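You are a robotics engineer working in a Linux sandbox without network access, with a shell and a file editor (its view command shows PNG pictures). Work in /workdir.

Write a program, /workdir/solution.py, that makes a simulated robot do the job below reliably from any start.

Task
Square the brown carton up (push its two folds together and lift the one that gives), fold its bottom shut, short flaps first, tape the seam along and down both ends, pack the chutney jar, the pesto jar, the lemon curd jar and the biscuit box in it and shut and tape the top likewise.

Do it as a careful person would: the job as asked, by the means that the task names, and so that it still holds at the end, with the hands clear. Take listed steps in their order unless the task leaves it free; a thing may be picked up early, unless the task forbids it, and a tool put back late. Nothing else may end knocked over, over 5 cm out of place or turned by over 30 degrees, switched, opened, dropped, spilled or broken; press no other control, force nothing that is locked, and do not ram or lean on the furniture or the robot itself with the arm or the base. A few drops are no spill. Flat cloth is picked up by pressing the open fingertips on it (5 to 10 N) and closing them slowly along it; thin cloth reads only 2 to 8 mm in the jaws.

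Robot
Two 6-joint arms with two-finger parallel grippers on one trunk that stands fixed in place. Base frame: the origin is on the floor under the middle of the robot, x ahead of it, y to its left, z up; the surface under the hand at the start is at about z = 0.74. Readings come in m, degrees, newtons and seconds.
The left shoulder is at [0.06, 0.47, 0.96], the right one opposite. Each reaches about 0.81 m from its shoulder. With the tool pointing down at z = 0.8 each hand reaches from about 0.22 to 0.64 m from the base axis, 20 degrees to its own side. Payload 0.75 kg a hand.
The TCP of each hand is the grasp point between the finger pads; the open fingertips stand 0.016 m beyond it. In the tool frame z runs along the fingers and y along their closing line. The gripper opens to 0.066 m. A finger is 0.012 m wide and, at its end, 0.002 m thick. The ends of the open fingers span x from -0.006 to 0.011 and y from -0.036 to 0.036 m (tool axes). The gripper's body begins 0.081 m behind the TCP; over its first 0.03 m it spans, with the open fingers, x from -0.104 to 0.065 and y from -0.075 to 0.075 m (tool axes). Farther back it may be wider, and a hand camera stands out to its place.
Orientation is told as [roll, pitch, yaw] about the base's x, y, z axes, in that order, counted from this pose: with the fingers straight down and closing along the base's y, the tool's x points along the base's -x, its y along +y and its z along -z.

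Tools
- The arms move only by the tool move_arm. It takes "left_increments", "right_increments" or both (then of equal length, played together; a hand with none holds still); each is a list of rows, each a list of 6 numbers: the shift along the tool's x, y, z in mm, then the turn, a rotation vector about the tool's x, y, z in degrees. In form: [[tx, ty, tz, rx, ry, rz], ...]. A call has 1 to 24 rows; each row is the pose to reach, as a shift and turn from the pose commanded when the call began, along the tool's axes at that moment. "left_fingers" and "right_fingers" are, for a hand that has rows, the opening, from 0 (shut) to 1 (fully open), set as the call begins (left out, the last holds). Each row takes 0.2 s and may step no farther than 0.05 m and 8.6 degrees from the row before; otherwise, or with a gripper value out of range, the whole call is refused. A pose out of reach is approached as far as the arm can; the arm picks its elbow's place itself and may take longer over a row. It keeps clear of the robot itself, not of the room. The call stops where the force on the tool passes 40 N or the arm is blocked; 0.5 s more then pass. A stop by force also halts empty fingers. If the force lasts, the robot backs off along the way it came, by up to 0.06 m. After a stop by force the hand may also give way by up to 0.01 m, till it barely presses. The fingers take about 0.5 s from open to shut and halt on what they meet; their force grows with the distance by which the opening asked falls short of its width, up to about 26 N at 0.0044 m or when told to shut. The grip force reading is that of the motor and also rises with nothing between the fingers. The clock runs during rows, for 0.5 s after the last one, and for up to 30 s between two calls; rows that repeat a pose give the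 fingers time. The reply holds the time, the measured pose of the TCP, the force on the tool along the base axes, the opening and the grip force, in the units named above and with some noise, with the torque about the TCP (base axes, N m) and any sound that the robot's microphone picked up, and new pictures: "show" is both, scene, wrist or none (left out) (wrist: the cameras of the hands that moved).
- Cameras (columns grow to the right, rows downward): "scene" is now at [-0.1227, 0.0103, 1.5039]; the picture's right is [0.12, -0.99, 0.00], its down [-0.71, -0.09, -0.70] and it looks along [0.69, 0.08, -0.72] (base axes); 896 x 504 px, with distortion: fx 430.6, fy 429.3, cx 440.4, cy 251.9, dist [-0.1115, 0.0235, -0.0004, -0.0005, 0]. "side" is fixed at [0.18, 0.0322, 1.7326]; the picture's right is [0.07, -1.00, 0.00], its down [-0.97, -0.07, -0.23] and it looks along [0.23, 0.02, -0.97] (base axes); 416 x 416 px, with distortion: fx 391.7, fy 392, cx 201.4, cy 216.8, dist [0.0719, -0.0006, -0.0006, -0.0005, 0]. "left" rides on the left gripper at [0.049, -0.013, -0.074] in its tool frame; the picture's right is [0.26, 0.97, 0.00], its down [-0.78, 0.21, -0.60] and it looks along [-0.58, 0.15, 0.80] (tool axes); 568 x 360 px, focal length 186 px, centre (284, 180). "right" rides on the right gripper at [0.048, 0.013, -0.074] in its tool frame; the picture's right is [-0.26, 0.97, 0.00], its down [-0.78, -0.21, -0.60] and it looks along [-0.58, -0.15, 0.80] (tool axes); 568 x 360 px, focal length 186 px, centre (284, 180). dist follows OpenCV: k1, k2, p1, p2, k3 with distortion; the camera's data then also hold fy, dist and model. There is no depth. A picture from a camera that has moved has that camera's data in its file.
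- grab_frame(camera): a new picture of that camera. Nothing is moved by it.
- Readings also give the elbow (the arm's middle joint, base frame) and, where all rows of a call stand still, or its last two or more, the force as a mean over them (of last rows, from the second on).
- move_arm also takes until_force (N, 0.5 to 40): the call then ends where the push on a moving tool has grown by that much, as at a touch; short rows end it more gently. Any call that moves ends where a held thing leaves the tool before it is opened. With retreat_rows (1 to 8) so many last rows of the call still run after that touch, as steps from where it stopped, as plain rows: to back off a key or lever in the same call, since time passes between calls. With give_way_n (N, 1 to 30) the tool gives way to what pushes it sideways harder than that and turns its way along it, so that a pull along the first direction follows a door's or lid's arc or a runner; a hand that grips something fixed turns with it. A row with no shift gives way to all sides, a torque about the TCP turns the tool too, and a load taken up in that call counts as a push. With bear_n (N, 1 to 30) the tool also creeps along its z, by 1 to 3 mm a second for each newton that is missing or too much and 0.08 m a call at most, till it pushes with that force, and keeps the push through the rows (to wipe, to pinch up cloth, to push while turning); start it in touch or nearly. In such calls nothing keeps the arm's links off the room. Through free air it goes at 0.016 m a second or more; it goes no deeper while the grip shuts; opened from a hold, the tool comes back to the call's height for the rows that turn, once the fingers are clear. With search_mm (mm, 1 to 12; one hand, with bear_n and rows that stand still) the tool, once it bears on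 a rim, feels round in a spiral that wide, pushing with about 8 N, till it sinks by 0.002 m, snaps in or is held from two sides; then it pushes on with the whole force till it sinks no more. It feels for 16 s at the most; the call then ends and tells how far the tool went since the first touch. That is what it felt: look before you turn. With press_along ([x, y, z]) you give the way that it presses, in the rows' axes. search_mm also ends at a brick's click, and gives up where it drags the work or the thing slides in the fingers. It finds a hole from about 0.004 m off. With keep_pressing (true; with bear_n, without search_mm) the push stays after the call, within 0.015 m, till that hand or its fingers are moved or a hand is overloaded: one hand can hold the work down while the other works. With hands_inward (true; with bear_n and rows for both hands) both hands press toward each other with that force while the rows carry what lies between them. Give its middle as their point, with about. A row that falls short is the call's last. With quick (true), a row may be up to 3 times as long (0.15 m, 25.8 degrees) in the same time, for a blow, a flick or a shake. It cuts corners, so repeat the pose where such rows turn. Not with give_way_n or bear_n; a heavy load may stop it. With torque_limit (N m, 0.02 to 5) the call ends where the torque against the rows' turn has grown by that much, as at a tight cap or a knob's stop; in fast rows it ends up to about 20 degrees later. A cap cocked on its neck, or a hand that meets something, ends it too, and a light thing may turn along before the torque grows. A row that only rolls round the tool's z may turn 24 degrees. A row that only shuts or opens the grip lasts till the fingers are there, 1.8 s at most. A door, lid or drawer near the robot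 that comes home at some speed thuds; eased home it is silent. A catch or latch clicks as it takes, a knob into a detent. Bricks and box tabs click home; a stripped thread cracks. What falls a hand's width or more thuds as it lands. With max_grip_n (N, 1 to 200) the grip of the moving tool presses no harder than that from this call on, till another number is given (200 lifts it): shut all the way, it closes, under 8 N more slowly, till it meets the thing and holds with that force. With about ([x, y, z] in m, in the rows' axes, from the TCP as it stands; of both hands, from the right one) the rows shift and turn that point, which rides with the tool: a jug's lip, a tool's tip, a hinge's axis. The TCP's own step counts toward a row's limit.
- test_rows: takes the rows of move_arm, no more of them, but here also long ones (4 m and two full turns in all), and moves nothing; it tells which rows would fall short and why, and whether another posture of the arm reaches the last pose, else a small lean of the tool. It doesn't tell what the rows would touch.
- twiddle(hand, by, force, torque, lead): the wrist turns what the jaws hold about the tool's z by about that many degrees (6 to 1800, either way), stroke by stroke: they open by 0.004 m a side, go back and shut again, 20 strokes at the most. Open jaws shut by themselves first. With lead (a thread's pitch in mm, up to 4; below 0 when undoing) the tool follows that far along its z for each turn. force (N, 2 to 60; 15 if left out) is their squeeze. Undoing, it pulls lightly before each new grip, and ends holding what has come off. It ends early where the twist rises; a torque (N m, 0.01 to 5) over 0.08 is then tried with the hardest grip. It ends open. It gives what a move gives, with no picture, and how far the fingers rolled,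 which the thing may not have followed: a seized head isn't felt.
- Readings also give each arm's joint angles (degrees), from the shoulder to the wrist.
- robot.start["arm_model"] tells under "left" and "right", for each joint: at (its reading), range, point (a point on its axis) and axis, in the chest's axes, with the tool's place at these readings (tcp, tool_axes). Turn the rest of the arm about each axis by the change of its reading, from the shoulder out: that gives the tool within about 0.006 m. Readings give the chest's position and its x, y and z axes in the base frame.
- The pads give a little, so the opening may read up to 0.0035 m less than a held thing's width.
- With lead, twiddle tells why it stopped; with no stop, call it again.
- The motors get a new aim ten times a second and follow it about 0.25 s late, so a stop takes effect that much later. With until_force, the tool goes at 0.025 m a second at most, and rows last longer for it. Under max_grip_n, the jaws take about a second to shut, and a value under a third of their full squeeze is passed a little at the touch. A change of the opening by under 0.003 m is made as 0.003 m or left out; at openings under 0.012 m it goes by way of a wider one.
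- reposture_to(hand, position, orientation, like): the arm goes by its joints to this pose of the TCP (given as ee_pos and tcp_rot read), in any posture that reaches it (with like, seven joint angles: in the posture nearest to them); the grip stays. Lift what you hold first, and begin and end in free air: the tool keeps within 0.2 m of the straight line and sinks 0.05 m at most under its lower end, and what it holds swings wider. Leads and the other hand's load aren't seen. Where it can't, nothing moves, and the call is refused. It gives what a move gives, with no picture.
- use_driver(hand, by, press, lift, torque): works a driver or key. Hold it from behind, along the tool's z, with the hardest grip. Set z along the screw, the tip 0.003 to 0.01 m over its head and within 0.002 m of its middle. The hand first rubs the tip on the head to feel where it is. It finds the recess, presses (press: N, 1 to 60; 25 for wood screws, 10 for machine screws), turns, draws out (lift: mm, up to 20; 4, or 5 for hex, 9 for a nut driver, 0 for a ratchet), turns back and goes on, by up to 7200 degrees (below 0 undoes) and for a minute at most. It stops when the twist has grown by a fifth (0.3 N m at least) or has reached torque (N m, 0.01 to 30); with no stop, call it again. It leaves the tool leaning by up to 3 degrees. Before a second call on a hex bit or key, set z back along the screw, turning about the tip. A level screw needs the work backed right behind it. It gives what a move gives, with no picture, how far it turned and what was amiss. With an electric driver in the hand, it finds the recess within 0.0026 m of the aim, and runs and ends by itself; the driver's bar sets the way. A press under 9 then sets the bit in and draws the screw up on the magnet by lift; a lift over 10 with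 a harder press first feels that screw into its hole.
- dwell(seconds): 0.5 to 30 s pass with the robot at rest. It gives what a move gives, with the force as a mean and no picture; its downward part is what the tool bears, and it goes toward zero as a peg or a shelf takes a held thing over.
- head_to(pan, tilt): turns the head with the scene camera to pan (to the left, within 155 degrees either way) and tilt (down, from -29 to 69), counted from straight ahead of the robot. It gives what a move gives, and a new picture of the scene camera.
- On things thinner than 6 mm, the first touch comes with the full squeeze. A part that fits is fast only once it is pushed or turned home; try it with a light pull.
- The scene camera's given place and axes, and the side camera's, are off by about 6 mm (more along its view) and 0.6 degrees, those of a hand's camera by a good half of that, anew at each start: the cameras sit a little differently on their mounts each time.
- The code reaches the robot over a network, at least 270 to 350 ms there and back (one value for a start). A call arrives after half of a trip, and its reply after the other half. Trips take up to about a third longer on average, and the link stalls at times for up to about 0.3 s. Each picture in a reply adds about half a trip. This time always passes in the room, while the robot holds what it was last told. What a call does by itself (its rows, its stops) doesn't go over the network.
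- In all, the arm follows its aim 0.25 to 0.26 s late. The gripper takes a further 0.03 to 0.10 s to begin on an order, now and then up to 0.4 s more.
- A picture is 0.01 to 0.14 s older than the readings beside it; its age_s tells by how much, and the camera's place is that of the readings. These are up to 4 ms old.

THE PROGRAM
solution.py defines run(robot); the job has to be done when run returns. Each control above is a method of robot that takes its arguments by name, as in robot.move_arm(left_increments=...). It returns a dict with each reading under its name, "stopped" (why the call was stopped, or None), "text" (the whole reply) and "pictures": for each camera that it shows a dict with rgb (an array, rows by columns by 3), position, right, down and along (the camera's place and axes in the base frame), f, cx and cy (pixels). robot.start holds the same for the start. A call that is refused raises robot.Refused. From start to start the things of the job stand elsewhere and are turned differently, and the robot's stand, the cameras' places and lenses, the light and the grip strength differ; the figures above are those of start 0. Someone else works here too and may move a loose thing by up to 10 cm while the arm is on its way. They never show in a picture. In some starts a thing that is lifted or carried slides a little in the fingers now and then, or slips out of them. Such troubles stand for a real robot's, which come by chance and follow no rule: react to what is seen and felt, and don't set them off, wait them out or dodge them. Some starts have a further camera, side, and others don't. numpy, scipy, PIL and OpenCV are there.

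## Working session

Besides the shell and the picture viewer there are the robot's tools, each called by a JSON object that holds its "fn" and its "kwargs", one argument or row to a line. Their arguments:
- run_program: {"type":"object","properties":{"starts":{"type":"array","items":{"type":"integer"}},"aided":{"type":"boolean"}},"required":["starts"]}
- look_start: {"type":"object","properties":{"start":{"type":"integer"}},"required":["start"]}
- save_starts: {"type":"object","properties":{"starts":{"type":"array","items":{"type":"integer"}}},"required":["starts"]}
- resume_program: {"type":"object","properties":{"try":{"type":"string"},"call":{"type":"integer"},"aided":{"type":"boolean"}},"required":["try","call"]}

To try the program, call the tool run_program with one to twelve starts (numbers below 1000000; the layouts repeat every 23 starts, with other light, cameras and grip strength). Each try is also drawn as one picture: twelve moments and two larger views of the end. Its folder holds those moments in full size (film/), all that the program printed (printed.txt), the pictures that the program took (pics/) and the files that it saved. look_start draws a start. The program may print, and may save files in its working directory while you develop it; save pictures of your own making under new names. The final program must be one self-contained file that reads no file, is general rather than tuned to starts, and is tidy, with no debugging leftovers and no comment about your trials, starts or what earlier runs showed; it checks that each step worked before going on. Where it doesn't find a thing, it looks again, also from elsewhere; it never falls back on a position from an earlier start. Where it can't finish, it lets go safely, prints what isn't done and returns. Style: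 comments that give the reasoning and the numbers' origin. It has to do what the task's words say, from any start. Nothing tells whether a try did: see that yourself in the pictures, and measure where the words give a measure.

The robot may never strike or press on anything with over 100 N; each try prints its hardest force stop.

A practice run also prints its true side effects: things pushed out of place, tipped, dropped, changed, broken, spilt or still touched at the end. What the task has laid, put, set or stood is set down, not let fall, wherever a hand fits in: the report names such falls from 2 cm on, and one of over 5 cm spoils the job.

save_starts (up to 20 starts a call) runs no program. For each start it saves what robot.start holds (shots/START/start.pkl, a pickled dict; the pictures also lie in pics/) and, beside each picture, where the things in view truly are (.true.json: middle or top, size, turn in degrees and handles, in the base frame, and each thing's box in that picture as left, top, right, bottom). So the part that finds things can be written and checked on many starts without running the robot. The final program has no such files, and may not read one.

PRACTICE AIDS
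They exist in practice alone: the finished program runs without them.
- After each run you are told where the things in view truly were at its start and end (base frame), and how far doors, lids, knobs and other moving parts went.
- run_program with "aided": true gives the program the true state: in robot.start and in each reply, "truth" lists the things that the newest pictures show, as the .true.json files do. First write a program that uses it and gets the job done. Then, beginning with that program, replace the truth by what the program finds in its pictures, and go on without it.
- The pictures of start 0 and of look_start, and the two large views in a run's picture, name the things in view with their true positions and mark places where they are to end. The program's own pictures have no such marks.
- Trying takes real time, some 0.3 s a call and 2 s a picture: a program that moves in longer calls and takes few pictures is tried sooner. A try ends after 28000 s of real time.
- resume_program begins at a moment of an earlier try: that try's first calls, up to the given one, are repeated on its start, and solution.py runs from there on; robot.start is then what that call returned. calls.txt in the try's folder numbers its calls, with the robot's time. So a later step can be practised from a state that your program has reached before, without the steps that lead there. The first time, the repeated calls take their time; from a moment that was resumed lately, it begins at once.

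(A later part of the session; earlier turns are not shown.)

```bash
cd /workdir && cat src/e_flaps.py
```

```text
# ----------------------------------------------------------------------------
# Folding the upper flaps.  They spring back to half their angle, and the empty carton slides at 0.5 N, so a
# hand always holds what is folded and takes up the other one's push.
# ----------------------------------------------------------------------------
def squared(carton):
    """The standing carton, exactly level and square."""
    along = unit(flat(carton.along))
    return carton.but(axes=np.column_stack([along, np.cross(Z, along), Z]), corner=90.0)


def on_flap(carton, side, angle, radius, clear=0.0):
    """The point `clear` off the outer face of a flap that is bent by `angle`, `radius` from its crease."""
    crease, outward = carton.crease(side)
    return crease + turn(np.cross(outward, Z), angle) @ (Z * radius + outward * clear)


def against(carton, side, angle):
    """The direction that folds this flap further."""
    return on_flap(carton, side, angle, 0, -1) - carton.crease(side)[0]


def nip(carton, side, angle, back, tilt, offset):
    """The hand that pinches a flap, leaning by `tilt` in its plane toward `back`, where its camera is."""
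    flap = on_flap(carton, side, angle, 1) - carton.crease(side)[0]
    s, c = np.sin(np.radians(tilt)), np.cos(np.radians(tilt))
    return tips_at(on_flap(carton, side, angle, 0.034) + back * offset, tool_axes(-flap * c - back * s, back * c - flap * s))


def backed(pose, by):
    return pose[0] - pose[1][:, 2] * by, pose[1]


def check_unmoved(job, doubt):
    """With the hands poised over it, see that nobody has moved the carton while they were on their way."""
    before = job.carton
    if np.linalg.norm(job.locate(doubt).crease(NEAR)[0] - before.crease(NEAR)[0]) > 0.008:
        raise Failed("the carton has been moved")


def take_flaps(job, holds):
    """Pinch flaps with {arm: function that gives its pose on a carton}.  Returns the carton as last seen."""
    body = job.body
    for _ in range(3):
        for arm, hold in holds.items():
            body.travel({arm: backed(hold(job.carton), 0.07)}, fingers={arm: 0.8})
        carton = job.locate(STANDING)
        body.place({arm: backed(hold(carton), 0.05) for arm, hold in holds.items()})
        body.move({arm: hold(carton) for arm, hold in holds.items()}, step=0.015)
        body.grip(dict.fromkeys(holds, 0))
        if all(map(holds_card, holds)):
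            return carton
        leave_flaps(body, *holds)
    raise Failed("the hands do not get hold of the flaps")


def leave_flaps(body, *arms):
    body.grip(dict.fromkeys(arms, 0.7))
    body.move({arm: backed(arm.goal, 0.06) for arm in arms})


def loosen_short_flaps(job):
    """Bend each stiff short flap in a pinch: a push would shear the open tube."""
    body, right = job.body, job.body.right
    for side in (FAR, NEAR):
        def hold(carton, angle=None):
            back = np.cross(Z, carton.wall(NEAR)[1])
            return nip(carton, side, carton.upper[side] if angle is None else angle, back, 15, -0.015)

        if job.carton.upper[side] < 10:
            carton = take_flaps(job, {right: hold})
            body.move({right: [hold(carton, angle) for angle in (10, 20, 31, 42, 33, 25)]}, step=0.01, swing=4)
            leave_flaps(body, right)
            job.carton.upper[side] = 18
    job.locate(STANDING)


def on_short_flaps(body, carton, angle, reach):
    """Each hand's pose and its way to push: the left one's shut tips, which lead, on the near flap, and one of
    the right one's open fingers on the far flap, in the end `reach` from its crease.
    """
    lead = np.clip(1.2 * angle, angle, 92)
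    near = on_flap(carton, NEAR, lead, np.interp(lead, (-42, -15, 30), (0.07, 0.06, 0.05)), 0.005)
    far = on_flap(carton, FAR, angle, np.interp(angle, (-42, -15, 45, 60), (0.066, 0.058, 0.058, reach)))
    poses = {body.left: tips_at(near, leaning(-carton.along, np.interp(lead, (-25, 30, 60, 90), (65, 40, 40, 50)))),
             body.right: tips_at(far + carton.axes @ vec(0.0345, 0.018, 0.002), tool_axes(-Z, carton.side))}
    return poses, {body.left: against(carton, NEAR, lead), body.right: against(carton, FAR, angle)}


def push_short_flaps(body, carton, angle, reach):
    """Push both short flaps from `angle` on.  Tells whether they lie level.

    In a tube that is not quite square their corners wedge against the long flaps.  That would square the
    tube, did the push not pin it to the table: so wherever the push passes some 15 N, the hands let up.
    """
    jams = 0
    while jams < 4:
        poses, ways = on_short_flaps(body, carton, angle, reach)
        body.move(poses, push={arm: way * 4 for arm, way in ways.items()}, step=0.01)
        if any(arm.lag @ way > 0.013 for arm, way in ways.items()):
            body.move({arm: (arm.pose[0] - way * 0.002, arm.goal[1]) for arm, way in ways.items()},
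                      push=dict.fromkeys(ways, 0 * Z), step=0.015)
            angle, jams = min(angle + 3, 88), jams + 1
        elif angle < 88:
            angle = min(angle + (18 if angle < 30 else 10), 88)
        else:
            return True
    return False


def fold_short_flaps(job):
    """Push the short flaps in against each other, which squares the tube, and leave the right hand holding both.

    Their edges end up 50 mm apart, and its open fingers span 70: it has to be within 5 mm of the middle,
    and 10 mm or more right of the seam, to leave the left flap room.
    """
    body = job.body
    left, right = body.arms
    carton, reach = squared(job.locate(STANDING)), 0.066
    angle = min(*carton.upper[:2], 45) - 14
    poses = on_short_flaps(body, carton, angle, reach)[0]
    for arm in (right, left):
        body.travel({arm: (poses[arm][0] + Z * 0.05, poses[arm][1])}, fingers={arm: arm is right})
    check_unmoved(job, STANDING)
    for tolerance in (0.004, 0.004, 0.005, 0.006, 0.006):
        body.place(on_short_flaps(body, carton, angle, reach)[0], step=0.015)
        if push_short_flaps(body, carton, angle + 18, reach):
            carton = squared(job.locate(HELD, guess=carton.but(upper=(100, 90, *carton.upper[2:]))))
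            miss = (carton.mouth - right.tips) @ carton.along
            if max(abs(miss), 0.014 + (carton.mouth - right.tips) @ carton.side) < tolerance:
                break
            way_back, sprung, reach = (72, 56, 40), (52, 48), np.clip(reach + miss / 2, 0.06, 0.07)
        else:
            way_back, sprung = (56, 35, 14), (30, 35)
        # The fingers do not slide on the flaps but drag the carton, so they have to let go to be set anew.
        stages = [on_short_flaps(body, carton, stage, reach)[0] for stage in way_back]
        body.move({arm: [poses[arm] for poses in stages] for arm in body.arms}, push=dict.fromkeys(body.arms, 0 * Z), step=0.012)
        carton, angle = squared(job.locate(HELD, guess=carton.but(upper=(*sprung, *carton.upper[2:])))), way_back[-1]
    else:
        raise Failed("the short flaps do not come to rest under the right hand")
    a = carton.along
    body.move({left: [left.shifted(Z * 0.03 + a * 0.02), left.shifted(Z * 0.11 + a * 0.08)]}, push={left: 0 * Z})
    body.move({right: right.shifted(-Z * 0.003)}, push={right: -Z * 5})
    body.move({left: left.shifted(Y * 0.12 + Z * 0.04)})
    body.travel({left: PARKED})
    job.carton.upper[:2] = 90


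def push_flap(job, arm, side, hand, stages):
    """Fold a long flap through stages of angle and force.  The fingertips' lag tells when it jams."""
    for angle, force in stages:
        way = against(job.carton, side, angle)
        job.body.move({arm: hand(angle)}, push={arm: way * force}, step=0.01)
        if arm.lag @ way > 0.022:
            raise Failed("a long flap jams")
        job.carton.upper[side] = np.clip(angle, job.carton.upper[side], 90)


def check_shut(job, arm):
    """Fingertips that press on shut flaps are 7 mm over the short flaps' creases, and up to 8 more as they lean."""
    if not 0 < arm.tips[2] - job.carton.mouth[2] < 0.019:
        raise Failed("a long flap does not lie flat")


def fold_left_flap(job):
    """Half shut, the left flap keeps the short ones down, and the right hand can leave from under it.

    That has to wait till the flap all but meets its fingers: on a steeper one the push would slide the carton away.
    """
    body = job.body
    left, right = body.arms
    carton = squared(job.locate(HELD))
    a, s = carton.along, carton.side

    def hand(angle):
        lean = np.clip(142 - angle, 50, 78)  # low, to pass under the right hand
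        return tips_at(on_flap(carton, LEFT, angle, np.interp(angle, (-48, -20), (0.07, 0.063)), 0.004),
                       tool_axes(leaning(s, lean)[:, 2], a))

    first = min(carton.upper[LEFT], -8) - 22
    point, axes = hand(first)
    body.travel({left: (point + Z * 0.05 - s * 0.03, axes)}, fingers={left: 0})
    body.place({left: hand(first)})
    last = np.interp((right.tips - carton.mouth) @ s, (0.005, 0.016), (52, 64))
    push_flap(job, left, LEFT, hand, ((-20, 3), (-5, 3), (5, 3), (15, 3), (25, 3), (35, 3), (45, 4), (last - 6, 4), (last, 4)))
    if (job.locate(HELD).centre - carton.centre) @ s > 0.012:
        raise Failed("the left flap jams, and the carton slides")
    body.move({right: right.shifted(Z * 0.1 + s * 0.02)}, push={right: 0 * Z})
    push_flap(job, left, LEFT, hand, ((75, 4), (90, 4), (97, 6)))  # from 10 N on, shut fingertips pierce the card
    check_shut(job, left)


def fold_right_flap(job):
    body, right = job.body, job.body.right
    body.move({right: right.shifted(job.carton.side * 0.08 + Z * 0.02)}, fingers={right: 0})
    carton = squared(job.locate(HELD))
    a, s = carton.along, carton.side

    def hand(angle):
        axes = turn(s, -12) @ turn(a, -np.interp(angle, (-45, -15, 12), (55, 48, 30))) @ tool_axes(-Z, a)
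        return tips_at(on_flap(carton, RIGHT, angle, np.interp(angle, (-45, -15), (0.07, 0.06)), 0.004) - a * 0.03, axes)

    first = min(carton.upper[RIGHT], 0) - 16
    point, axes = hand(first)
    body.travel({right: (point + Z * 0.05, axes)})
    body.place({right: hand(first)}, step=0.015)
    # A crease that has never been bent takes 7 N at about 16 degrees.
    stages = (-15, 3), (3, 4), (12, 7), (20, 7), (30, 5), (45, 4), (60, 4), (75, 4), (90, 4), (94, 6)
    push_flap(job, right, RIGHT, hand, [stage for stage in stages if stage[0] > first + 5])
    check_shut(job, right)


def is_shut(carton):
    """Left alone, long flaps that no tape holds spring up to 55 degrees at the most."""
    return carton.upper[2:].min() > 75


def hold_seam(job):
    """The left hand lets its flap spring up and comes down on it again, open, astride the seam's near end."""
    body = job.body
    left, right = body.arms
    carton = squared(job.locate(HELD))
    a, s = carton.along, carton.side

    def hand(angle, radius, roll=12):
        axes = turn(a, roll) @ leaning(-a, 35)  # rolled, so that the left finger comes down first
        return tips_at(on_flap(carton, LEFT, angle, radius, 0.005) + a * 0.062 + axes[:, 1] * np.sign(axes[:, 1] @ s) * 0.034, axes)

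    if left.push.any():
        body.move({left: [left.shifted(Z * 0.03 - s * 0.005), left.shifted(Z * 0.07 - s * 0.04)]}, push={left: 0 * Z}, step=0.012)
        body.move({left: left.shifted(Z * 0.03 + a * 0.04)}, fingers={left: 1})
    point, axes = hand(25, 0.055)
    body.travel({left: (point + Z * 0.03, axes)}, fingers={left: 1})
    body.place({left: hand(28, 0.055)}, step=0.015)
    body.move({left: [hand(50, 0.052), hand(70, 0.048), hand(88, 0.044)]}, push={left: -Z * 3}, step=0.01)
    body.move({left: hand(96, 0.042, 0)}, push={left: -Z * 9}, step=0.01)
    if right.push.any():
        body.move({right: right.shifted(Z * 0.1 + s * 0.05)}, push={right: 0 * Z})
        body.move({right: right.shifted(Z * 0.05 + s * 0.05)}, fingers={right: 1})
    check_shut(job, left)
    if not is_shut(job.locate(HELD, guess=job.carton.but(upper=90))):
        raise Failed("the long flaps do not lie flat")


def fold_flaps(job):
    """Shut the upper end.  Long flaps that have been folded before keep the short ones down by themselves."""
    if job.carton.upper[2:].max() < 44:
        if job.carton.lower.min() < 45:
            loosen_short_flaps(job)
        fold_short_flaps(job)
    if not is_shut(job.carton):
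        fold_left_flap(job)
        fold_right_flap(job)
    hold_seam(job)
```

```bash
cd /workdir && cat src/d_square.py
```

```text
# ----------------------------------------------------------------------------
# Squaring the carton.  It comes flat with its bottom flaps toward the robot.  `origin` is on the table under
# the middle of its lower long wall, and `across` runs from its left fold to its right one.
# ----------------------------------------------------------------------------
def flat_frame(carton):
    return flat(carton.wall(LEFT)[0]) + Z * TABLE, unit(flat(carton.along))


def footprint(origin, across, spare=0.0):
    up = np.cross(Z, across) * (HEIGHT / 2 + FLAP)
    start, end = origin - across * LENGTH / 2, origin + across * (LENGTH / 2 + WIDTH + spare)
    return rim(np.array([start - up, start + up, end + up, end - up]))


def corner_at(point, toward, tilt):
    """The shut, leaning hand with the upper corner of its 12 mm wide fingertips at `point`."""
    axes = leaning(toward, tilt)
    return tips_at(point + axes[:, 0] * 0.006, axes)


def beside_folds(body, origin, across, gap, height):
    """The push only buckles the carton where it acts on the creases themselves, 3.5 and 9 mm above the table.

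    A fingertip that stands on the table meets them with its upper corner when it leans by 15 and by 42 degrees.
    """
    return {body.left: corner_at(origin - across * (LENGTH / 2 + gap) + Z * (height + 0.003), across, 15),
            body.right: corner_at(origin + across * (LENGTH / 2 + WIDTH + gap) + Z * (height + 0.008), -across, 42)}


def in_fold(crease, across, angle):
    """The right hand with its fingertip's corner in the notch of the fold, which turns half as fast as the
    wall that rises from `crease`; and the way from there to the other fold.
    """
    wall = turn(np.cross(across, Z), angle) @ across * WIDTH
    return corner_at(crease + wall, -across, np.interp(angle, (20, 50, 90), (42, 25, 3))), -unit(across * LENGTH + wall)


def opening(stop, crease, across):
    """Left pose, right pose, way to push and the tube, stage by stage; the left fingertips begin at `stop`.

    The creases spring back by 50 degrees, so the tube is opened to 80 to stay open at 30.  The rising left
    wall would meet the left hand's camera: that hand leans away, a little sideways to keep its wrist bent.
    Meanwhile the tube is handed to the right, so that it does not lean over the tray, and turned to where
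    the right wrist stays bent when it takes the flap.  It trails the fingertips by some 15 mm.
    """
    for angle, aside, lean, share in ((46, 0.01, 15, 0), (50, 0.04, 22, 0.5), (62, 0.06, 33, 1), (82, 0.07, 42, 1),
                                      (62, 0.06, 33, 1), (48, 0.05, 22, 1), (32, 0.04, 15, 1)):
        swing = turn(Z, (-72 - bearing(across)) * share)
        way, tips = swing @ across, stop + across * aside
        axes = tool_axes(way * np.tan(np.radians(lean)) + np.cross(way, Z) * (lean - 15) / 90 - Z, -way)
        there = tips + swing @ (crease - stop)
        yield tips_at(tips, axes), *in_fold(there, way, angle), lying(there - way * (LENGTH / 2 + 0.015), way, 28)


def roof_grasp(carton, back, lift, dip):
    """The right hand at the lying tube's upper bottom flap, its fingers `dip` degrees below level.

    Dipped like the forearm, by about 50 degrees, they swerve to the right to keep the wrist bent.
    """
    across = unit(flat(carton.along))
    up = np.cross(Z, across)
    point = carton.crease(RIGHT)[0] + across * 0.02 - up * (0.05 + back) + Z * lift
    return point, turn(Z, np.interp(dip, (30, 50), (0, -22))) @ tool_axes(turn(across, -dip) @ up, across)


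# There is no room behind the flap for a straight way in: the lower finger swings under its edge.
ROOF_WAY = (0.035, 0.03, 50), (0.018, 0.005, 40), (0, 0, 28)


def squaring_place(job):
    """Where, between tray and tape gun, the hands have the most room for squaring the carton."""
    body, obstacles = job.body, job.obstacles()

    def margins(origin, across):
        outline = footprint(origin, across)
        yield min(distance(outline, obstacles), 0.64 - outline[:, 0].max(), origin[0] - across[0] * 0.12 - job.edge)
        for arm, pose in beside_folds(body, origin, across, 0.018, 0).items():
            yield leeway(arm, pose, obstacles)
        stages = list(opening(origin - across * LENGTH / 2, origin + across * LENGTH / 2, across))
        for stage in ROOF_WAY[-2:]:
            yield leeway(body.right, roof_grasp(stages[-1][3], *stage), obstacles)
        for pose, *_ in stages[3::3]:
            yield leeway(body.left, pose, obstacles) + 0.005

    best = -1, None
    for x, y, yaw in itertools.product(np.arange(0.35, 0.47, 0.015), np.arange(-0.2, 0.04, 0.015), range(-105, -44, 5)):
        place, cost, merit = (vec(x, y, TABLE), heading(yaw)), 0.05 * np.hypot(x - 0.39, y + 0.1) + 0.0001 * abs(yaw + 70), 1
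        for margin in margins(*place):
            merit = min(merit, min(margin, 0.03) - cost)
            if merit < best[0]:
                break
        else:
            best = merit, place
    return best[1]


def pads(spots, origin, across, height=0.0):
    """The open hands on {arm: (across, up)} of the flat carton.  Fingertips only grip within 15 degrees of upright."""
    poses = {}
    for arm, (right, up) in spots.items():
        spot = origin + across * right + np.cross(Z, across) * up + Z * height
        poses[arm] = tips_at(spot, leaning(unit(flat(spot - arm.shoulder)), 12 if arm.name == "left" else 4))
    return poses


def plan_drag(job, start, goal):
    """Where the hands press on the flat carton, and the way they slide it by, between the tray and the tape gun."""
    body, obstacles = job.body, job.obstacles()
    farthest = max(0.64, footprint(*start)[:, 0].max()) + 0.01
    choices = [{body.left: (-0.055, up), body.right: (0.19, 0)} for up in (0, -0.04, -0.08, 0.04, 0.08)]

    def clearance(frame):
        outline = footprint(*frame)
        return min(distance(outline, obstacles), farthest - outline[:, 0].max(), 0.02)

    def reach(spots, frame):
        return min(leeway(arm, pose, obstacles) for arm, pose in pads(spots, *frame, 0.02).items())

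    def route(bulge, late):
        """Poses about the carton's middle, with a bulge in the way and the turn made early or late."""
        ends = [origin + across * WIDTH / 2 for origin, across in (start, goal)]
        for share in np.linspace(0, 1, 9):
            across = heading(bearing(start[1]) + wrap(bearing(goal[1]) - bearing(start[1])) * share ** late)
            yield ends[0] + (ends[1] - ends[0]) * share + bulge * np.sin(share * np.pi) - across * WIDTH / 2, across

    ways = [list(route(vec(x, y, 0), late)) for x in (0, -0.03) for y in (0, 0.03, -0.03) for late in (1, 0.4, 2.5)]
    for way, spots in itertools.product(sorted(ways, key=lambda way: -sum(map(clearance, way))), choices):
        if all(reach(spots, frame) > 0.005 for frame in way):
            return spots, way
    # One hand cannot turn the carton; it only brings it to where the other one reaches.
    frames = [(start[0] + vec(x, y, 0), start[1]) for x in np.arange(0.02, -0.15, -0.02) for y in np.arange(-0.02, 0.2, 0.02)]
    end = max(frames, key=lambda frame: min(clearance(frame), frame[0][0] - job.edge - 0.04,
                                            max(reach(spots, frame) for spots in choices[::2]))
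              - 0.02 * np.linalg.norm(frame[0] - goal[0]))
    return {body.right: (WIDTH / 2, 0)}, [start, end]


def drag_flat(job, goal, tolerance):
    """Slide the flat carton under the fingertips till no point of it is farther from its goal than `tolerance`."""
    body = job.body
    for _ in range(8):
        start = flat_frame(job.locate(FLAT))
        if np.linalg.norm(footprint(*start) - footprint(*goal), axis=1).max() < tolerance:
            return
        hands, way = plan_drag(job, start, goal)
        body.travel(pads(hands, *start, 0.11), fingers=dict.fromkeys(hands, 1))
        body.place(pads(hands, *start, 0.035))
        if np.linalg.norm(flat_frame(job.locate(FLAT))[0] - start[0]) < 0.015:  # still where it was
            body.move(pads(hands, *start, 0.026))
            body.feel(dict.fromkeys(hands, -Z), 0.04, lag=0.0025, step=0.003)
            heights = {arm: arm.goal[0][2] - pose[0][2] for arm, pose in pads(hands, *start).items()}
            body.move({arm: [pads(hands, *frame, heights[arm])[arm] for frame in way[1:]] for arm in hands}, step=0.012, swing=3)
            for _ in range(2):  # the soft arms trail by a centimetre and more
                body.move({arm: arm.shifted(flat(pose[0] - arm.pose[0])) for arm, pose in pads(hands, *way[-1]).items()}, step=0.012)
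            body.move({arm: (arm.pose[0] + Z * 0.01, arm.goal[1]) for arm in hands})
            job.carton = lying(*way[-1])
        body.move({arm: arm.shifted(Z * 0.1) for arm in hands})
        body.travel(dict.fromkeys(hands, PARKED))
        tolerance += 0.002
    raise Failed("the flat carton does not follow the hands")


def pop_open(job, attempt):
    """Push the two folds together and lift the right one till the tube pops open, then open it wide.

    Each attempt pushes harder, and every other one a millimetre higher on the fold.  A tube that has once
    popped stays ajar.
    """
    body = job.body
    left, right = body.arms
    origin, across = flat_frame(job.carton)
    ajar = job.carton.corner if job.carton.corner > 7 else None

    def hands(height):
        poses = beside_folds(body, origin, across, 0.014, height)
        if ajar:
            poses[right] = in_fold(origin + across * (LENGTH / 2 + 0.014) + Z * (height - 0.004), across, ajar)[0]
        return poses

    body.travel(hands(0.12), fingers={left: 0, right: 0})
    body.place(hands(0.03))
    if np.linalg.norm(flat_frame(job.locate(LYING))[0] - origin) > 0.006:
        return
    body.place(hands(0.01))
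    body.feel({left: -Z} if ajar else {left: -Z, right: -Z}, 0.03, lag=0.003, step=0.003)
    body.move({left: (flat(left.goal[0]) + Z * (left.pose[0][2] - 0.004), left.goal[1]),
               right: (flat(right.goal[0]) + Z * (right.pose[0][2] + attempt % 2 * 0.001), right.goal[1])})
    if not body.feel({right: -across}, 0.11, lag=0.006 if ajar else 0.014, step=0.007):  # the left arm yields by 3 cm
        return
    right.goal = right.pose[0], right.goal[1]
    crease = right.tips - right.goal[1][:, 0] * 0.006 - turn(np.cross(across, Z), ajar or 2) @ across * WIDTH
    # It buckles at 15 to 20 N.  At 44 degrees the fold of a carton that is still flat lies 23 mm outside the arc.
    most = 0.056 * STIFFNESS[0] / np.linalg.norm(flat(right.tips - right.shoulder)) ** 2  # 60 mm of lag count as blocked
    for angle, force in ((2, 6), (6, 12), (10, 18), (14, 21), (21, 12), (32, 7), (44, 6))[5 if ajar else 0:]:
        pose, way = in_fold(crease, across, angle)
        body.move({right: pose}, push={right: way * min(force * (1 + attempt / 20), most)}, step=0.01, rest=1)
        if abs(right.lag @ across) > 0.012:
            body.move({right: in_fold(crease + across * 0.012, across, ajar or 2)[0]}, push={right: 0 * Z}, step=0.01)
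            return
    job.carton = job.carton.changed(changes(corner=12))
    # Pushed along the table, the left fingertips would dig in.
    body.move({left: (left.pose[0] + Z * 0.005, left.goal[1])})
    for stop, pose, way, job.carton in opening(left.goal[0] + left.goal[1][:, 2] * TIP, crease, across):
        body.move({left: stop, right: pose}, push={right: way * 6}, step=0.012, swing=4)
    body.move({}, push={right: 0 * Z})


def open_tube(job):
    """From the flat carton to a tube that lies open by about 30 degrees."""
    body = job.body
    left, right = body.arms
    place = squaring_place(job)
    for attempt in range(6):
        if job.locate(LYING).corner > 23:
            return
        if job.carton.corner < 7:
            body.travel({right: PARKED})
            job.carton = lying(*flat_frame(job.carton))
            drag_flat(job, place, 0.014)
        with contextlib.suppress(Stopped):
            pop_open(job, attempt)
        across = flat_frame(job.carton)[1]
        body.move({right: [right.shifted(across * 0.015), right.shifted(across * 0.015 + Z * 0.1)],
                   left: [left.shifted(Z * 0.03 - across * 0.015), left.shifted(Z * 0.15 - across * 0.03)]},
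                  push={right: 0 * Z})
        body.travel({left: PARKED})
    raise Failed("the carton does not pop open")


def holds_card(arm):
    """A 3.5 mm board reads 2 to 4 mm in the jaws."""
    return 0.0013 < arm.gap < 0.007


def pinch(crease, outward, angle, back):
    """The hand that holds a flap by its free edge, `angle` degrees inward from upright."""
    flap = turn(np.cross(outward, Z), angle) @ Z
    return crease + flap * 0.05, tool_axes(-flap, back)


def long_flaps(body, place, yaw, corner, spreads=(0, 0)):
    """Both hands' poses on the long flaps of a tube that hangs 2 cm above `place`.

    They hold toward opposite corners, so that bringing them together squares the tube.
    """
    centre, along = place + Z * (FLAP + HEIGHT + 0.02), heading(yaw)
    side, half = np.cross(Z, along), heading(yaw + corner) * WIDTH / 2
    return {body.left: pinch(centre - half - along * 0.04, -side, -spreads[0], along),
            body.right: pinch(centre + half + along * 0.02, side, -spreads[1], along)}


def push_ahead(job):
    """Push the lying tube on, by its upper flap's edge, till the hand fits between it and the robot's platform."""
    body, right, tube = job.body, job.body.right, job.carton
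    for ahead in np.arange(0, 0.1, 0.004):
        if leeway(right, roof_grasp(tube.but(centre=tube.centre + X * ahead), *ROOF_WAY[-1]), NOTHING) > 0.006:
            break
    if ahead:
        across = unit(flat(tube.along))
        back = np.cross(across, Z)
        # The two fingers straddle the tube's centre of gravity, which is 66 mm left of the flap's middle.
        point, axes = tips_at(tube.crease(RIGHT)[0] + back * (FLAP + 0.02) - across * 0.055 - Z * 0.012, tool_axes(-Z, back))
        body.travel({right: (point + Z * 0.06, axes)}, fingers={right: 0.8})
        body.place({right: (point, axes)}, step=0.015)
        body.move({right: (point + X * (ahead + 0.022), axes)}, step=0.008)
        body.move({right: [right.shifted(back * 0.01), right.shifted(back * 0.01 + Z * 0.08)]}, step=0.015)
        job.carton = tube.but(centre=tube.centre + X * ahead)


def lift_tube(job, place):
    """Take the lying tube by its upper bottom flap and let it hang bottom up."""
    body, right = job.body, job.body.right
    push_ahead(job)
    for _ in range(3):
        body.move({right: roof_grasp(job.carton, 0.03, 0.11, 75)}, fingers={right: 0.65})
        tube = job.locate(LYING)
        way = [roof_grasp(tube, *stage) for stage in ROOF_WAY]
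        body.place({right: way[0]}, step=0.02, swing=4)
        body.place({right: way[1:]}, step=0.012, swing=4)
        body.grip({right: 0})
        if holds_card(right):
            break
        body.grip({right: 0.65})
        body.move({right: way[1::-1]}, step=0.012, swing=4)
    else:
        raise Failed("the right hand does not get hold of the tube's flap")
    job.aloft = right,
    # Turning about the level long edge keeps the tube's weight from shearing it.
    hung = long_flaps(body, place + vec(-0.035, -0.05, 0), -112, tube.corner)[right]
    body.place({right: [roof_grasp(tube, -0.01, 0.07, 32), roof_grasp(tube, -0.02, 0.135, 50),
                        roof_grasp(tube, -0.02, 0.18, 90), hung]}, step=0.015, swing=4)
    job.locate(HANGING, guess=tube.carried(roof_grasp(tube, 0, 0, 0), right.pose))


def lift_standing_tube(job, place):
    """Take a tube that already stands, but askew, by its right flap."""
    body, right = job.body, job.body.right
    tube = take_flaps(job, {right: lambda carton: nip(carton, RIGHT, carton.upper[RIGHT], carton.along, 0, 0.02)})
    job.aloft, start = (right,), right.pose
    hung = long_flaps(body, place + vec(-0.02, -0.02, 0), np.interp(tube.corner, (30, 90), (-115, -155)), tube.corner)[right]
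    body.place({right: [right.shifted(Z * 0.02), hung]}, step=0.012, swing=4)
    job.locate(HANGING, guess=tube.carried(start, right.pose))


def bend_square(job, place):
    """The left hand takes the other long flap, both bend the hanging tube square, and the right sets it down."""
    body = job.body
    left, right = body.arms
    for _ in range(3):
        along = unit(flat(job.carton.along))
        point, axes = pinch(job.carton.crease(LEFT)[0] - along * 0.04, np.cross(along, Z), 0, along)
        # Wider open, the inner finger would land on the short flap next to this one.
        body.travel({left: (point + Z * 0.06 + Y * 0.02, axes)}, fingers={left: 0.42})
        body.place({left: (point + Z * 0.045, axes)})
        body.move({left: (point, axes)}, step=0.015)
        body.grip({left: 0})
        if holds_card(left) and left.lag[2] > -0.008:
            break
        body.grip({left: 0.42})
        body.move({left: left.shifted(Z * 0.07)})
        job.locate(HANGING, left)
    else:
        raise Failed("the left hand does not get hold of the tube's flap")
    # The creases spring back by about 47 degrees: bent to their limit of 135 they leave the tube square.
    # A crease is stiff till it has once been bent by 20 degrees.  The left flap is loosened here, for a
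    # push to fold it later; the right one stays stiff, for the short flaps to square the tube against.
    for x, y, yaw, corner, spreads in (
            (-0.025, -0.03, -135, 60, (5, 5)), (-0.015, 0, -155, 90, (20, 5)), (-0.015, 0.01, -170, 115, (40, 5)),
            (-0.015, 0.01, -175, 148, (52, 5)), (-0.015, 0.01, -175, 122, (30, 5)), (-0.025, 0.02, -172, 104, (-8, 6))):
        if corner > min(job.carton.corner, 89):
            body.move(long_flaps(body, place + vec(x, y, 0), yaw, corner, spreads), step=0.01, swing=4)
    body.grip({left: 0.7})
    body.move({left: left.shifted(Z * 0.05 + Y * 0.03)})
    body.travel({left: PARKED})


def set_down(job, place):
    """The right hand, which holds the right long flap, stands the tube on `place`."""
    body, right = job.body, job.body.right
    over = long_flaps(body, place, bearing(TAPING), 90)[right]
    body.place({right: over}, step=0.01, swing=4)
    tube = job.locate(HANGING, guess=standing(place, TAPING).changed(changes(height=0.02)))
    body.move({right: right.shifted(flat(place - tube.centre) - Z * 0.008)}, step=0.01)
    body.feel({right: -Z}, 0.025, lag=0.002, step=0.003)
    job.aloft = ()
    body.grip({right: 0.7})
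    body.move({right: right.shifted(Z * 0.06)})
    job.locate(STANDING, guess=standing(place, TAPING).but(corner=tube.corner))


def sight_flat(job, view):
    """Seek the flat carton all over the table."""
    carton, shares = job.eyes.fit(view.search(lying(vec(0.46, -0.08, 0), -Y), 120, 60), FLAT, [view])
    job.carton = carton if shares[0] > 0.6 else None
    return job.carton


def get_ready(job):
    """Find the things, bring the flat carton between the hands and calibrate on it."""
    body = job.body
    for arm in body.arms:
        body.reposture(arm, ASIDE)
    body.call("head_to", pan=-5, tilt=52)  # the head then stays, so that its camera's calibration holds
    job.survey()
    job.seek("carton", lambda view: sight_flat(job, view), body.right, vec(0.45, -0.15, 0))
    drag_flat(job, squaring_place(job), 0.04)
    calibrate(job)
    job.survey()


def square_up(job):
    """Make a square tube of the carton and stand it bottom up."""
    place = job.free_place(0.365, -0.09, TAPING, 0.08, 0.03)
    bending = vec(0.345, place[1] + 0.01, TABLE)
    if job.carton.up[2] < 0.5:
        open_tube(job)
        lift_tube(job, bending)
    else:
        lift_standing_tube(job, bending)
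    bend_square(job, bending)
    set_down(job, place)
    if abs(job.carton.corner - 90) > 15:
        raise Failed("the tube does not stay square")
```

```bash
cd /workdir && cat src/a_core.py
```

```text
import contextlib
import functools
import itertools
import re
import warnings

import cv2
import numpy as np
from scipy import ndimage, optimize
from scipy.spatial.transform import Rotation

warnings.filterwarnings("ignore", message="Gimbal lock")


class Failed(Exception):
    """A step did not work."""


class Stopped(Failed):
    """The robot ended a move early: by force, blocked, or because a held thing left the hand."""


# ----------------------------------------------------------------------------
# Geometry.  A pose is a pair (position, rotation matrix) in the base frame.
# ----------------------------------------------------------------------------
X, Y, Z = np.eye(3)
FINGERS_DOWN = np.diag([-1.0, 1.0, -1.0])


def vec(*parts):
    return np.array(parts, float)


def unit(v):
    return np.asarray(v, float) / np.linalg.norm(v)


def flat(v):
    return np.asarray(v, float) * (1, 1, 0)


def heading(degrees):
    return vec(np.cos(np.radians(degrees)), np.sin(np.radians(degrees)), 0)


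def bearing(v):
    return float(np.degrees(np.arctan2(v[1], v[0])))


def wrap(degrees, period=360):
    return (degrees + period / 2) % period - period / 2


def spin(degrees):
    return cv2.Rodrigues(np.radians(vec(*degrees)))[0]


def turn(axis, degrees):
    return spin(unit(axis) * degrees)


def rotvec(matrix):
    return np.degrees(Rotation.from_matrix(matrix).as_rotvec())


def tool_axes(along, back):
    """Tool frame whose fingers point `along` and whose x (the camera's side) is nearest to `back`."""
    z = unit(along)
    x = unit(back - (back @ z) * z)
    return np.column_stack([x, np.cross(z, x), z])


def leaning(toward, tilt):
    """Fingers `tilt` degrees up from straight down toward a level direction, camera below."""
    s, c = np.sin(np.radians(tilt)), np.cos(np.radians(tilt))
    return tool_axes(toward * s - Z * c, -toward * c - Z * s)


TIP = 0.016  # the fingertips stand this far beyond the TCP


def tips_at(point, axes):
    return point - axes[:, 2] * TIP, axes


# ----------------------------------------------------------------------------
# The arms.  Link lengths and joint ranges are those of robot.start["arm_model"].
# ----------------------------------------------------------------------------
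UPPER_ARM = vec(0.05955, 0, 0.3)
FOREARM, HAND = 0.3, 0.1998
REACH = 0.596  # from shoulder to wrist, 1 cm short of the straight arm
RANGES = np.array([[-175, 175], [-104, 70], [2, 178], [-175, 175], [-105, 126], [-175, 175]], float)
STIFFNESS = vec(84, 265, 240, 64, 120, 20)  # N m / rad, from the force readings while pressing


class Arm:
    """Kinematics of one arm, and the command that brings its soft joints to a wanted pose."""

    def __init__(self, name):
        self.name = name
        self.sign = 1 if name == "right" else -1
        self.shoulder = vec(0.06, -0.47 * self.sign, 0.96)
        self.nose = Z * TIP  # the point that pushes, in the tool's frame
        self.load = 0.0, self.nose  # weight (N) and middle of what the hand holds
        self.offsets = np.zeros(6)  # true joint angles minus read ones, see calibrate()

    def read(self, reply):
        name = self.name
        axes = Rotation.from_euler("xyz", reply[name + "_tcp_rot"], degrees=True).as_matrix()
        self.told = vec(*reply[name + "_ee_pos"]), axes @ FINGERS_DOWN
        self.told_joints = np.delete(vec(*reply[name + "_joint angles"]), 2)
        self.pose = self.corrected(self.told, self.told_joints, self.offsets)
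        self.joints = self.told_joints + self.offsets
        self.force = vec(*reply[name + "_wrist_force"])
        self.gap = reply[name + "_finger_gap"]

    def corrected(self, pose, q, offsets):
        """Where a thing on the hand truly is that is told to be at `pose` with the joints reading q."""
        told, true = self.chain(q)[2], self.chain(q + offsets)[2]
        change = true[1] @ told[1].T
        return true[0] + change @ (pose[0] - told[0]), change @ pose[1]

    def take_stock(self):
        """Begin anew from where the arm is."""
        self.goal, self.goal_joints = self.pose, self.joints
        self.lean = np.zeros(6)
        self.trim = np.zeros(6)
        self.push = np.zeros(3)

    def lose_command(self):
        """The command is about the pose that is read; `lost` stays set till it is known for sure."""
        self.take_stock()
        self.sent, self.lost = self.told, True

    def chain(self, q):
        """Elbow, wrist and tool pose at these joint angles."""
        axes = turn(Z, self.sign * q[0]) @ turn(Y, q[1])
        elbow = self.shoulder + axes @ UPPER_ARM
        axes = axes @ turn(Y, q[2] - 90)
        wrist = elbow + axes[:, 0] * FOREARM
        axes = axes @ turn(X, self.sign * q[3]) @ turn(Y, q[4]) @ turn(X, self.sign * q[5])
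        return elbow, wrist, (wrist + axes[:, 0] * HAND, axes[:, ::-1] * (-1, 1, 1))

    def postures(self, pose):
        """The two elbow-up solutions (wrist plain, wrist flipped), or none when out of reach."""
        position, axes = pose
        wrist = position - axes[:, 2] * HAND - self.shoulder
        upper, span, out = np.linalg.norm(UPPER_ARM), np.linalg.norm(wrist), np.hypot(*wrist[:2])
        cosine = (upper ** 2 + span ** 2 - FOREARM ** 2) / (2 * upper * span)
        if abs(cosine) > 1:
            return []
        rise = np.arctan2(wrist[2], out) + np.arccos(cosine)
        slope = np.degrees(np.arctan2(wrist[2] - upper * np.sin(rise), out - upper * np.cos(rise)))
        shoulder = 90 - np.degrees(rise + np.arctan2(UPPER_ARM[0], UPPER_ARM[2]))
        forearm = turn(Z, bearing(wrist)) @ turn(Y, -slope)
        a, b, c = Rotation.from_matrix(forearm.T @ (axes * (-1, 1, 1))[:, ::-1]).as_euler("XYX", degrees=True)
        arm = self.sign * bearing(wrist), shoulder, 90 - slope - shoulder
        return [vec(*arm, self.sign * a, b, self.sign * c),
                vec(*arm, wrap(self.sign * a + 180), -b, wrap(self.sign * c + 180))]

    def posture(self, pose):
        """The posture with the plain wrist, which all steps use."""
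        found = self.postures(self.within_reach(pose))
        if not found or room(found[0] - self.offsets) < 0:
            raise Failed(f"the {self.name} arm cannot reach {np.round(pose[0], 3)}")
        return found[0]

    def span(self, pose):
        return np.linalg.norm(pose[0] - pose[1][:, 2] * HAND - self.shoulder)

    def within_reach(self, pose):
        """The pose, its wrist swung about the fingertips toward the shoulder as far as the arm's length asks."""
        tips = pose[0] + pose[1][:, 2] * TIP
        for lean in range(50):
            leant = tips_at(tips, turn(np.cross(pose[1][:, 2], tips - self.shoulder), lean) @ pose[1])
            if self.span(leant) <= REACH:
                break
        return leant

    def nearest(self, pose, q):
        """The posture that a continuous motion from q takes; rolls may run past their ranges."""
        found = [q + wrap(p - q) for p in self.postures(pose)]
        return min(found, key=lambda p: np.abs(p - q).sum()) if found else None

    def bending(self, pose):
        """By how many degrees shoulder or elbow turn on the way from the goal to this pose."""
        q = self.nearest(pose, self.goal_joints)
        return 0 if q is None else abs(q - self.goal_joints)[:3].max()

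    def aim(self, pose):
        """Make `pose` the goal and return the command for it: goal plus sag plus friction lag."""
        q = self.nearest(pose, self.goal_joints)
        if q is None or room(q - self.offsets) < 0:
            raise Failed(f"the {self.name} arm cannot reach {np.round(pose[0], 3)}")
        self.lean = np.clip(self.lean + (q - self.goal_joints) / 0.2, -1, 1)
        self.trim = self.trim * np.exp(-np.linalg.norm(pose[0] - self.goal[0]) / 0.15)  # it only holds where it was measured
        self.goal, self.goal_joints = pose, q
        # Fitted to the joint readings in free air: gravity pulls shoulder and elbow down, and a moving
        # joint trails by its friction, which in the shoulder grows with the hand's lever (degrees).
        lever = np.linalg.norm(flat(pose[0] - pose[1][:, 2] * HAND * 0.6 - self.shoulder))
        sag = vec(0, 2.75 * lever - 0.25, 0.5, 0, 0, 0)
        friction = vec(0.15, 1.8 * lever - 0.05, 0.53, 0.2, 0.22, 0.22)
        give = self.give(q, self.push, self.nose) + self.give(q, Z * self.load[0], self.load[1])
        command = q - self.offsets - sag + self.lean * friction + self.trim + give
        return self.chain(np.clip(command, *RANGES.T))[2]

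    def give(self, q, force, point):
        """By how many degrees the joints must be sent past q for this point of the tool to exert this force."""
        if not force.any():
            return 0
        points = [pose[0] + pose[1] @ point for *_, pose in map(self.chain, [q, *(q + np.eye(6) * 0.1)])]
        return np.degrees((points[1:] - points[0]) @ force / np.radians(0.1) / STIFFNESS)

    @property
    def lag(self):
        """How far the tool has stayed behind its goal: about 2 mm in free air, more against a thing."""
        return self.goal[0] - self.pose[0]

    @property
    def tips(self):
        return self.pose[0] + self.pose[1][:, 2] * TIP

    def shifted(self, by):
        return self.goal[0] + by, self.goal[1]


def room(q):
    """Degrees left to the nearest joint limit."""
    return float(np.minimum(q - RANGES[:, 0], RANGES[:, 1] - q).min())


def between(start, end, count):
    swing = Rotation.from_matrix(start[1].T @ end[1]).as_rotvec()
    return [(start[0] + (end[0] - start[0]) * t, start[1] @ Rotation.from_rotvec(swing * t).as_matrix())
            for t in np.arange(1, count + 1) / count]


def increment(base, pose):
    return [*map(float, base[1].T @ (pose[0] - base[0]) * 1000), *map(float, rotvec(base[1].T @ pose[1]))]


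class Body:
    """Both arms, moved by poses in the base frame."""

    def __init__(self, robot):
        self.robot = robot
        self.left, self.right = self.arms = Arm("left"), Arm("right")
        self.heard = []
        for arm in self.arms:
            arm.read(robot.start)
            arm.lose_command()

    def call(self, name, **arguments):
        reply = getattr(self.robot, name)(**arguments)
        if "left_ee_pos" in reply:
            for arm in self.arms:
                arm.read(reply)
        for line in reply["text"].splitlines():
            if line.startswith("heard"):
                self.heard += re.findall("rip|snap|thud", line)
        return reply

    def reposture(self, arm, q):
        """Go to these joint angles by the robot's own planner, which also makes the command known."""
        arm.goal_joints, arm.lean, arm.trim = q, np.zeros(6), np.zeros(6)
        position, axes = arm.aim(arm.chain(q)[2])
        self.call("reposture_to", hand=arm.name, position=position.tolist(), like=np.insert(q, 2, 0).tolist(),
                  orientation=Rotation.from_matrix(axes @ FINGERS_DOWN).as_euler("xyz", degrees=True).tolist())
        arm.sent, arm.lost = (position, axes), False

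    def move(self, paths, step=0.03, swing=6.0, fingers=None, push=None, rest=0, **options):
        """Play {arm: pose or list of poses} together.

        step (m) and swing (degrees) limit a row of 0.2 s, as do 4 N and 6 degrees in shoulder or elbow (faster,
        their friction reads as 40 N); rest adds rows that stand still; push is {arm: force} that the fingertips
        are to exert from the first of the poses on.
        """
        fingers, push = fingers or {}, push or {}
        paths = {arm: [arm.within_reach(pose) for pose in ([path] if isinstance(path, tuple) else path)]
                 for arm, path in paths.items()}
        for arm in (*fingers, *push):
            paths.setdefault(arm, [arm.goal])
        rows = {arm: [] for arm in paths}
        for i in range(max(map(len, paths.values()))):
            ends = {arm: path[min(i, len(path) - 1)] for arm, path in paths.items()}
            gains = {arm: push.get(arm, arm.push) - arm.push for arm in paths}
            count = int(np.ceil(max(max(np.linalg.norm(end[0] - arm.goal[0]) / step, np.linalg.norm(gains[arm]) / 4,
                                        np.linalg.norm(rotvec(arm.goal[1].T @ end[1])) / swing, arm.bending(end) / 6, 1)
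                                    for arm, end in ends.items()) - 1e-6))
            for arm, end in ends.items():
                for pose in between(arm.goal, end, count):
                    arm.push = arm.push + gains[arm] / count
                    rows[arm].append(arm.aim(pose))
        self.send({arm: poses + poses[-1:] * rest for arm, poses in rows.items()}, fingers, **options)

    def send(self, commands, fingers=None, **options):
        """Send {arm: commanded poses}, with rows added where a step is over the robot's limit."""
        rows = {arm: [arm.sent] for arm in commands}
        for poses in zip(*commands.values()):
            steps = [increment(rows[arm][-1], pose) for arm, pose in zip(rows, poses)]
            count = 1 + int(max(max(np.linalg.norm(step[:3]) / 49, np.linalg.norm(step[3:]) / 8.4) for step in steps))
            for arm, pose in zip(rows, poses):
                rows[arm] += between(rows[arm][-1], pose, count)
        for first in range(1, len(next(iter(rows.values()))), 24):
            arguments = dict(options)
            for arm, poses in rows.items():
                arguments[arm.name + "_increments"] = [increment(arm.sent, pose) for pose in poses[first:first + 24]]
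                if fingers and arm in fingers and first == 1:
                    arguments[arm.name + "_fingers"] = float(fingers[arm])
            reply = self.call("move_arm", **arguments)
            for arm, poses in rows.items():
                arm.sent = poses[first:first + 24][-1]
            stopped = reply["stopped"] or ("out of reach" if "out of reach" in reply["text"] else None)
            if stopped:
                row = re.search(r"row (\d+) \((\w+) hand", stopped)
                for arm in self.arms:
                    arm.lose_command()
                    if row and row[2] != arm.name and arm in rows:  # the other moving hand keeps that row's command
                        arm.sent = rows[arm][:first + int(row[1])][-1]
                raise Stopped(stopped.split(";")[0].split(" (the readings")[0])

    def settle(self, *arms):
        """In free air: take out what the readings show to be left of the error."""
        rows = {}
        for arm in arms:
            error = arm.goal_joints - arm.nearest(arm.pose, arm.goal_joints)
            error[3:] *= abs(arm.goal_joints[4]) > 12  # a straight wrist's rolls are ill-defined
            lean = np.clip(arm.lean + error / 0.2, -1, 1)
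            arm.lean, arm.trim = lean, np.clip(arm.trim + 0.8 * error, -2.5, 2.5)
            rows[arm] = [arm.aim(arm.goal)]
        self.send(rows)

    def place(self, paths, **options):
        """Move through free air and settle."""
        self.move(paths, **options)
        self.settle(*paths)

    def grip(self, fingers, **options):
        for arm in fingers:
            arm.lean = np.zeros(6)  # the moving fingers shake the joints loose, which would then run on by up to 7 mm
        self.move({}, fingers=fingers, rest=3, **options)

    def travel(self, targets, **options):
        """Go by the joints to {arm: joint angles or pose}; the caller sees to it that the way is free."""
        targets = {arm: arm.posture(aim) if isinstance(aim, tuple) else aim for arm, aim in targets.items()}
        count = max(np.max(np.abs(q - arm.goal_joints) / (3.5, 3, 4, 5, 4, 6)) for arm, q in targets.items())
        shares = np.linspace(0, 1, int(count) + 2)[1:]
        self.move({arm: [arm.chain(arm.goal_joints + (q - arm.goal_joints) * t)[2] for t in shares]
                   for arm, q in targets.items()}, step=0.045, swing=7.5, **options)
        for arm in targets:
            if arm.lost:
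                self.reposture(arm, arm.goal_joints)

    def feel(self, ways, reach, lag=0.004, step=0.004):
        """Advance {arm: direction} in steps till each arm trails by `lag`, so touches something.

        The pose readings are steady, while the force readings carry up to 15 N of friction; only the upward
        one, with about 5 N, is of use too.  Returns the arms that touched within `reach`.
        """
        ways, touched = dict(ways), []
        for _ in range(int(np.ceil(reach / step))):
            self.move({arm: arm.shifted(way * step) for arm, way in ways.items()})
            for arm in [arm for arm, way in ways.items() if arm.lag @ way > lag or -arm.force[2] * way[2] > 12]:
                touched.append(arm)
                del ways[arm]
            if not ways:
                break
        return touched
```

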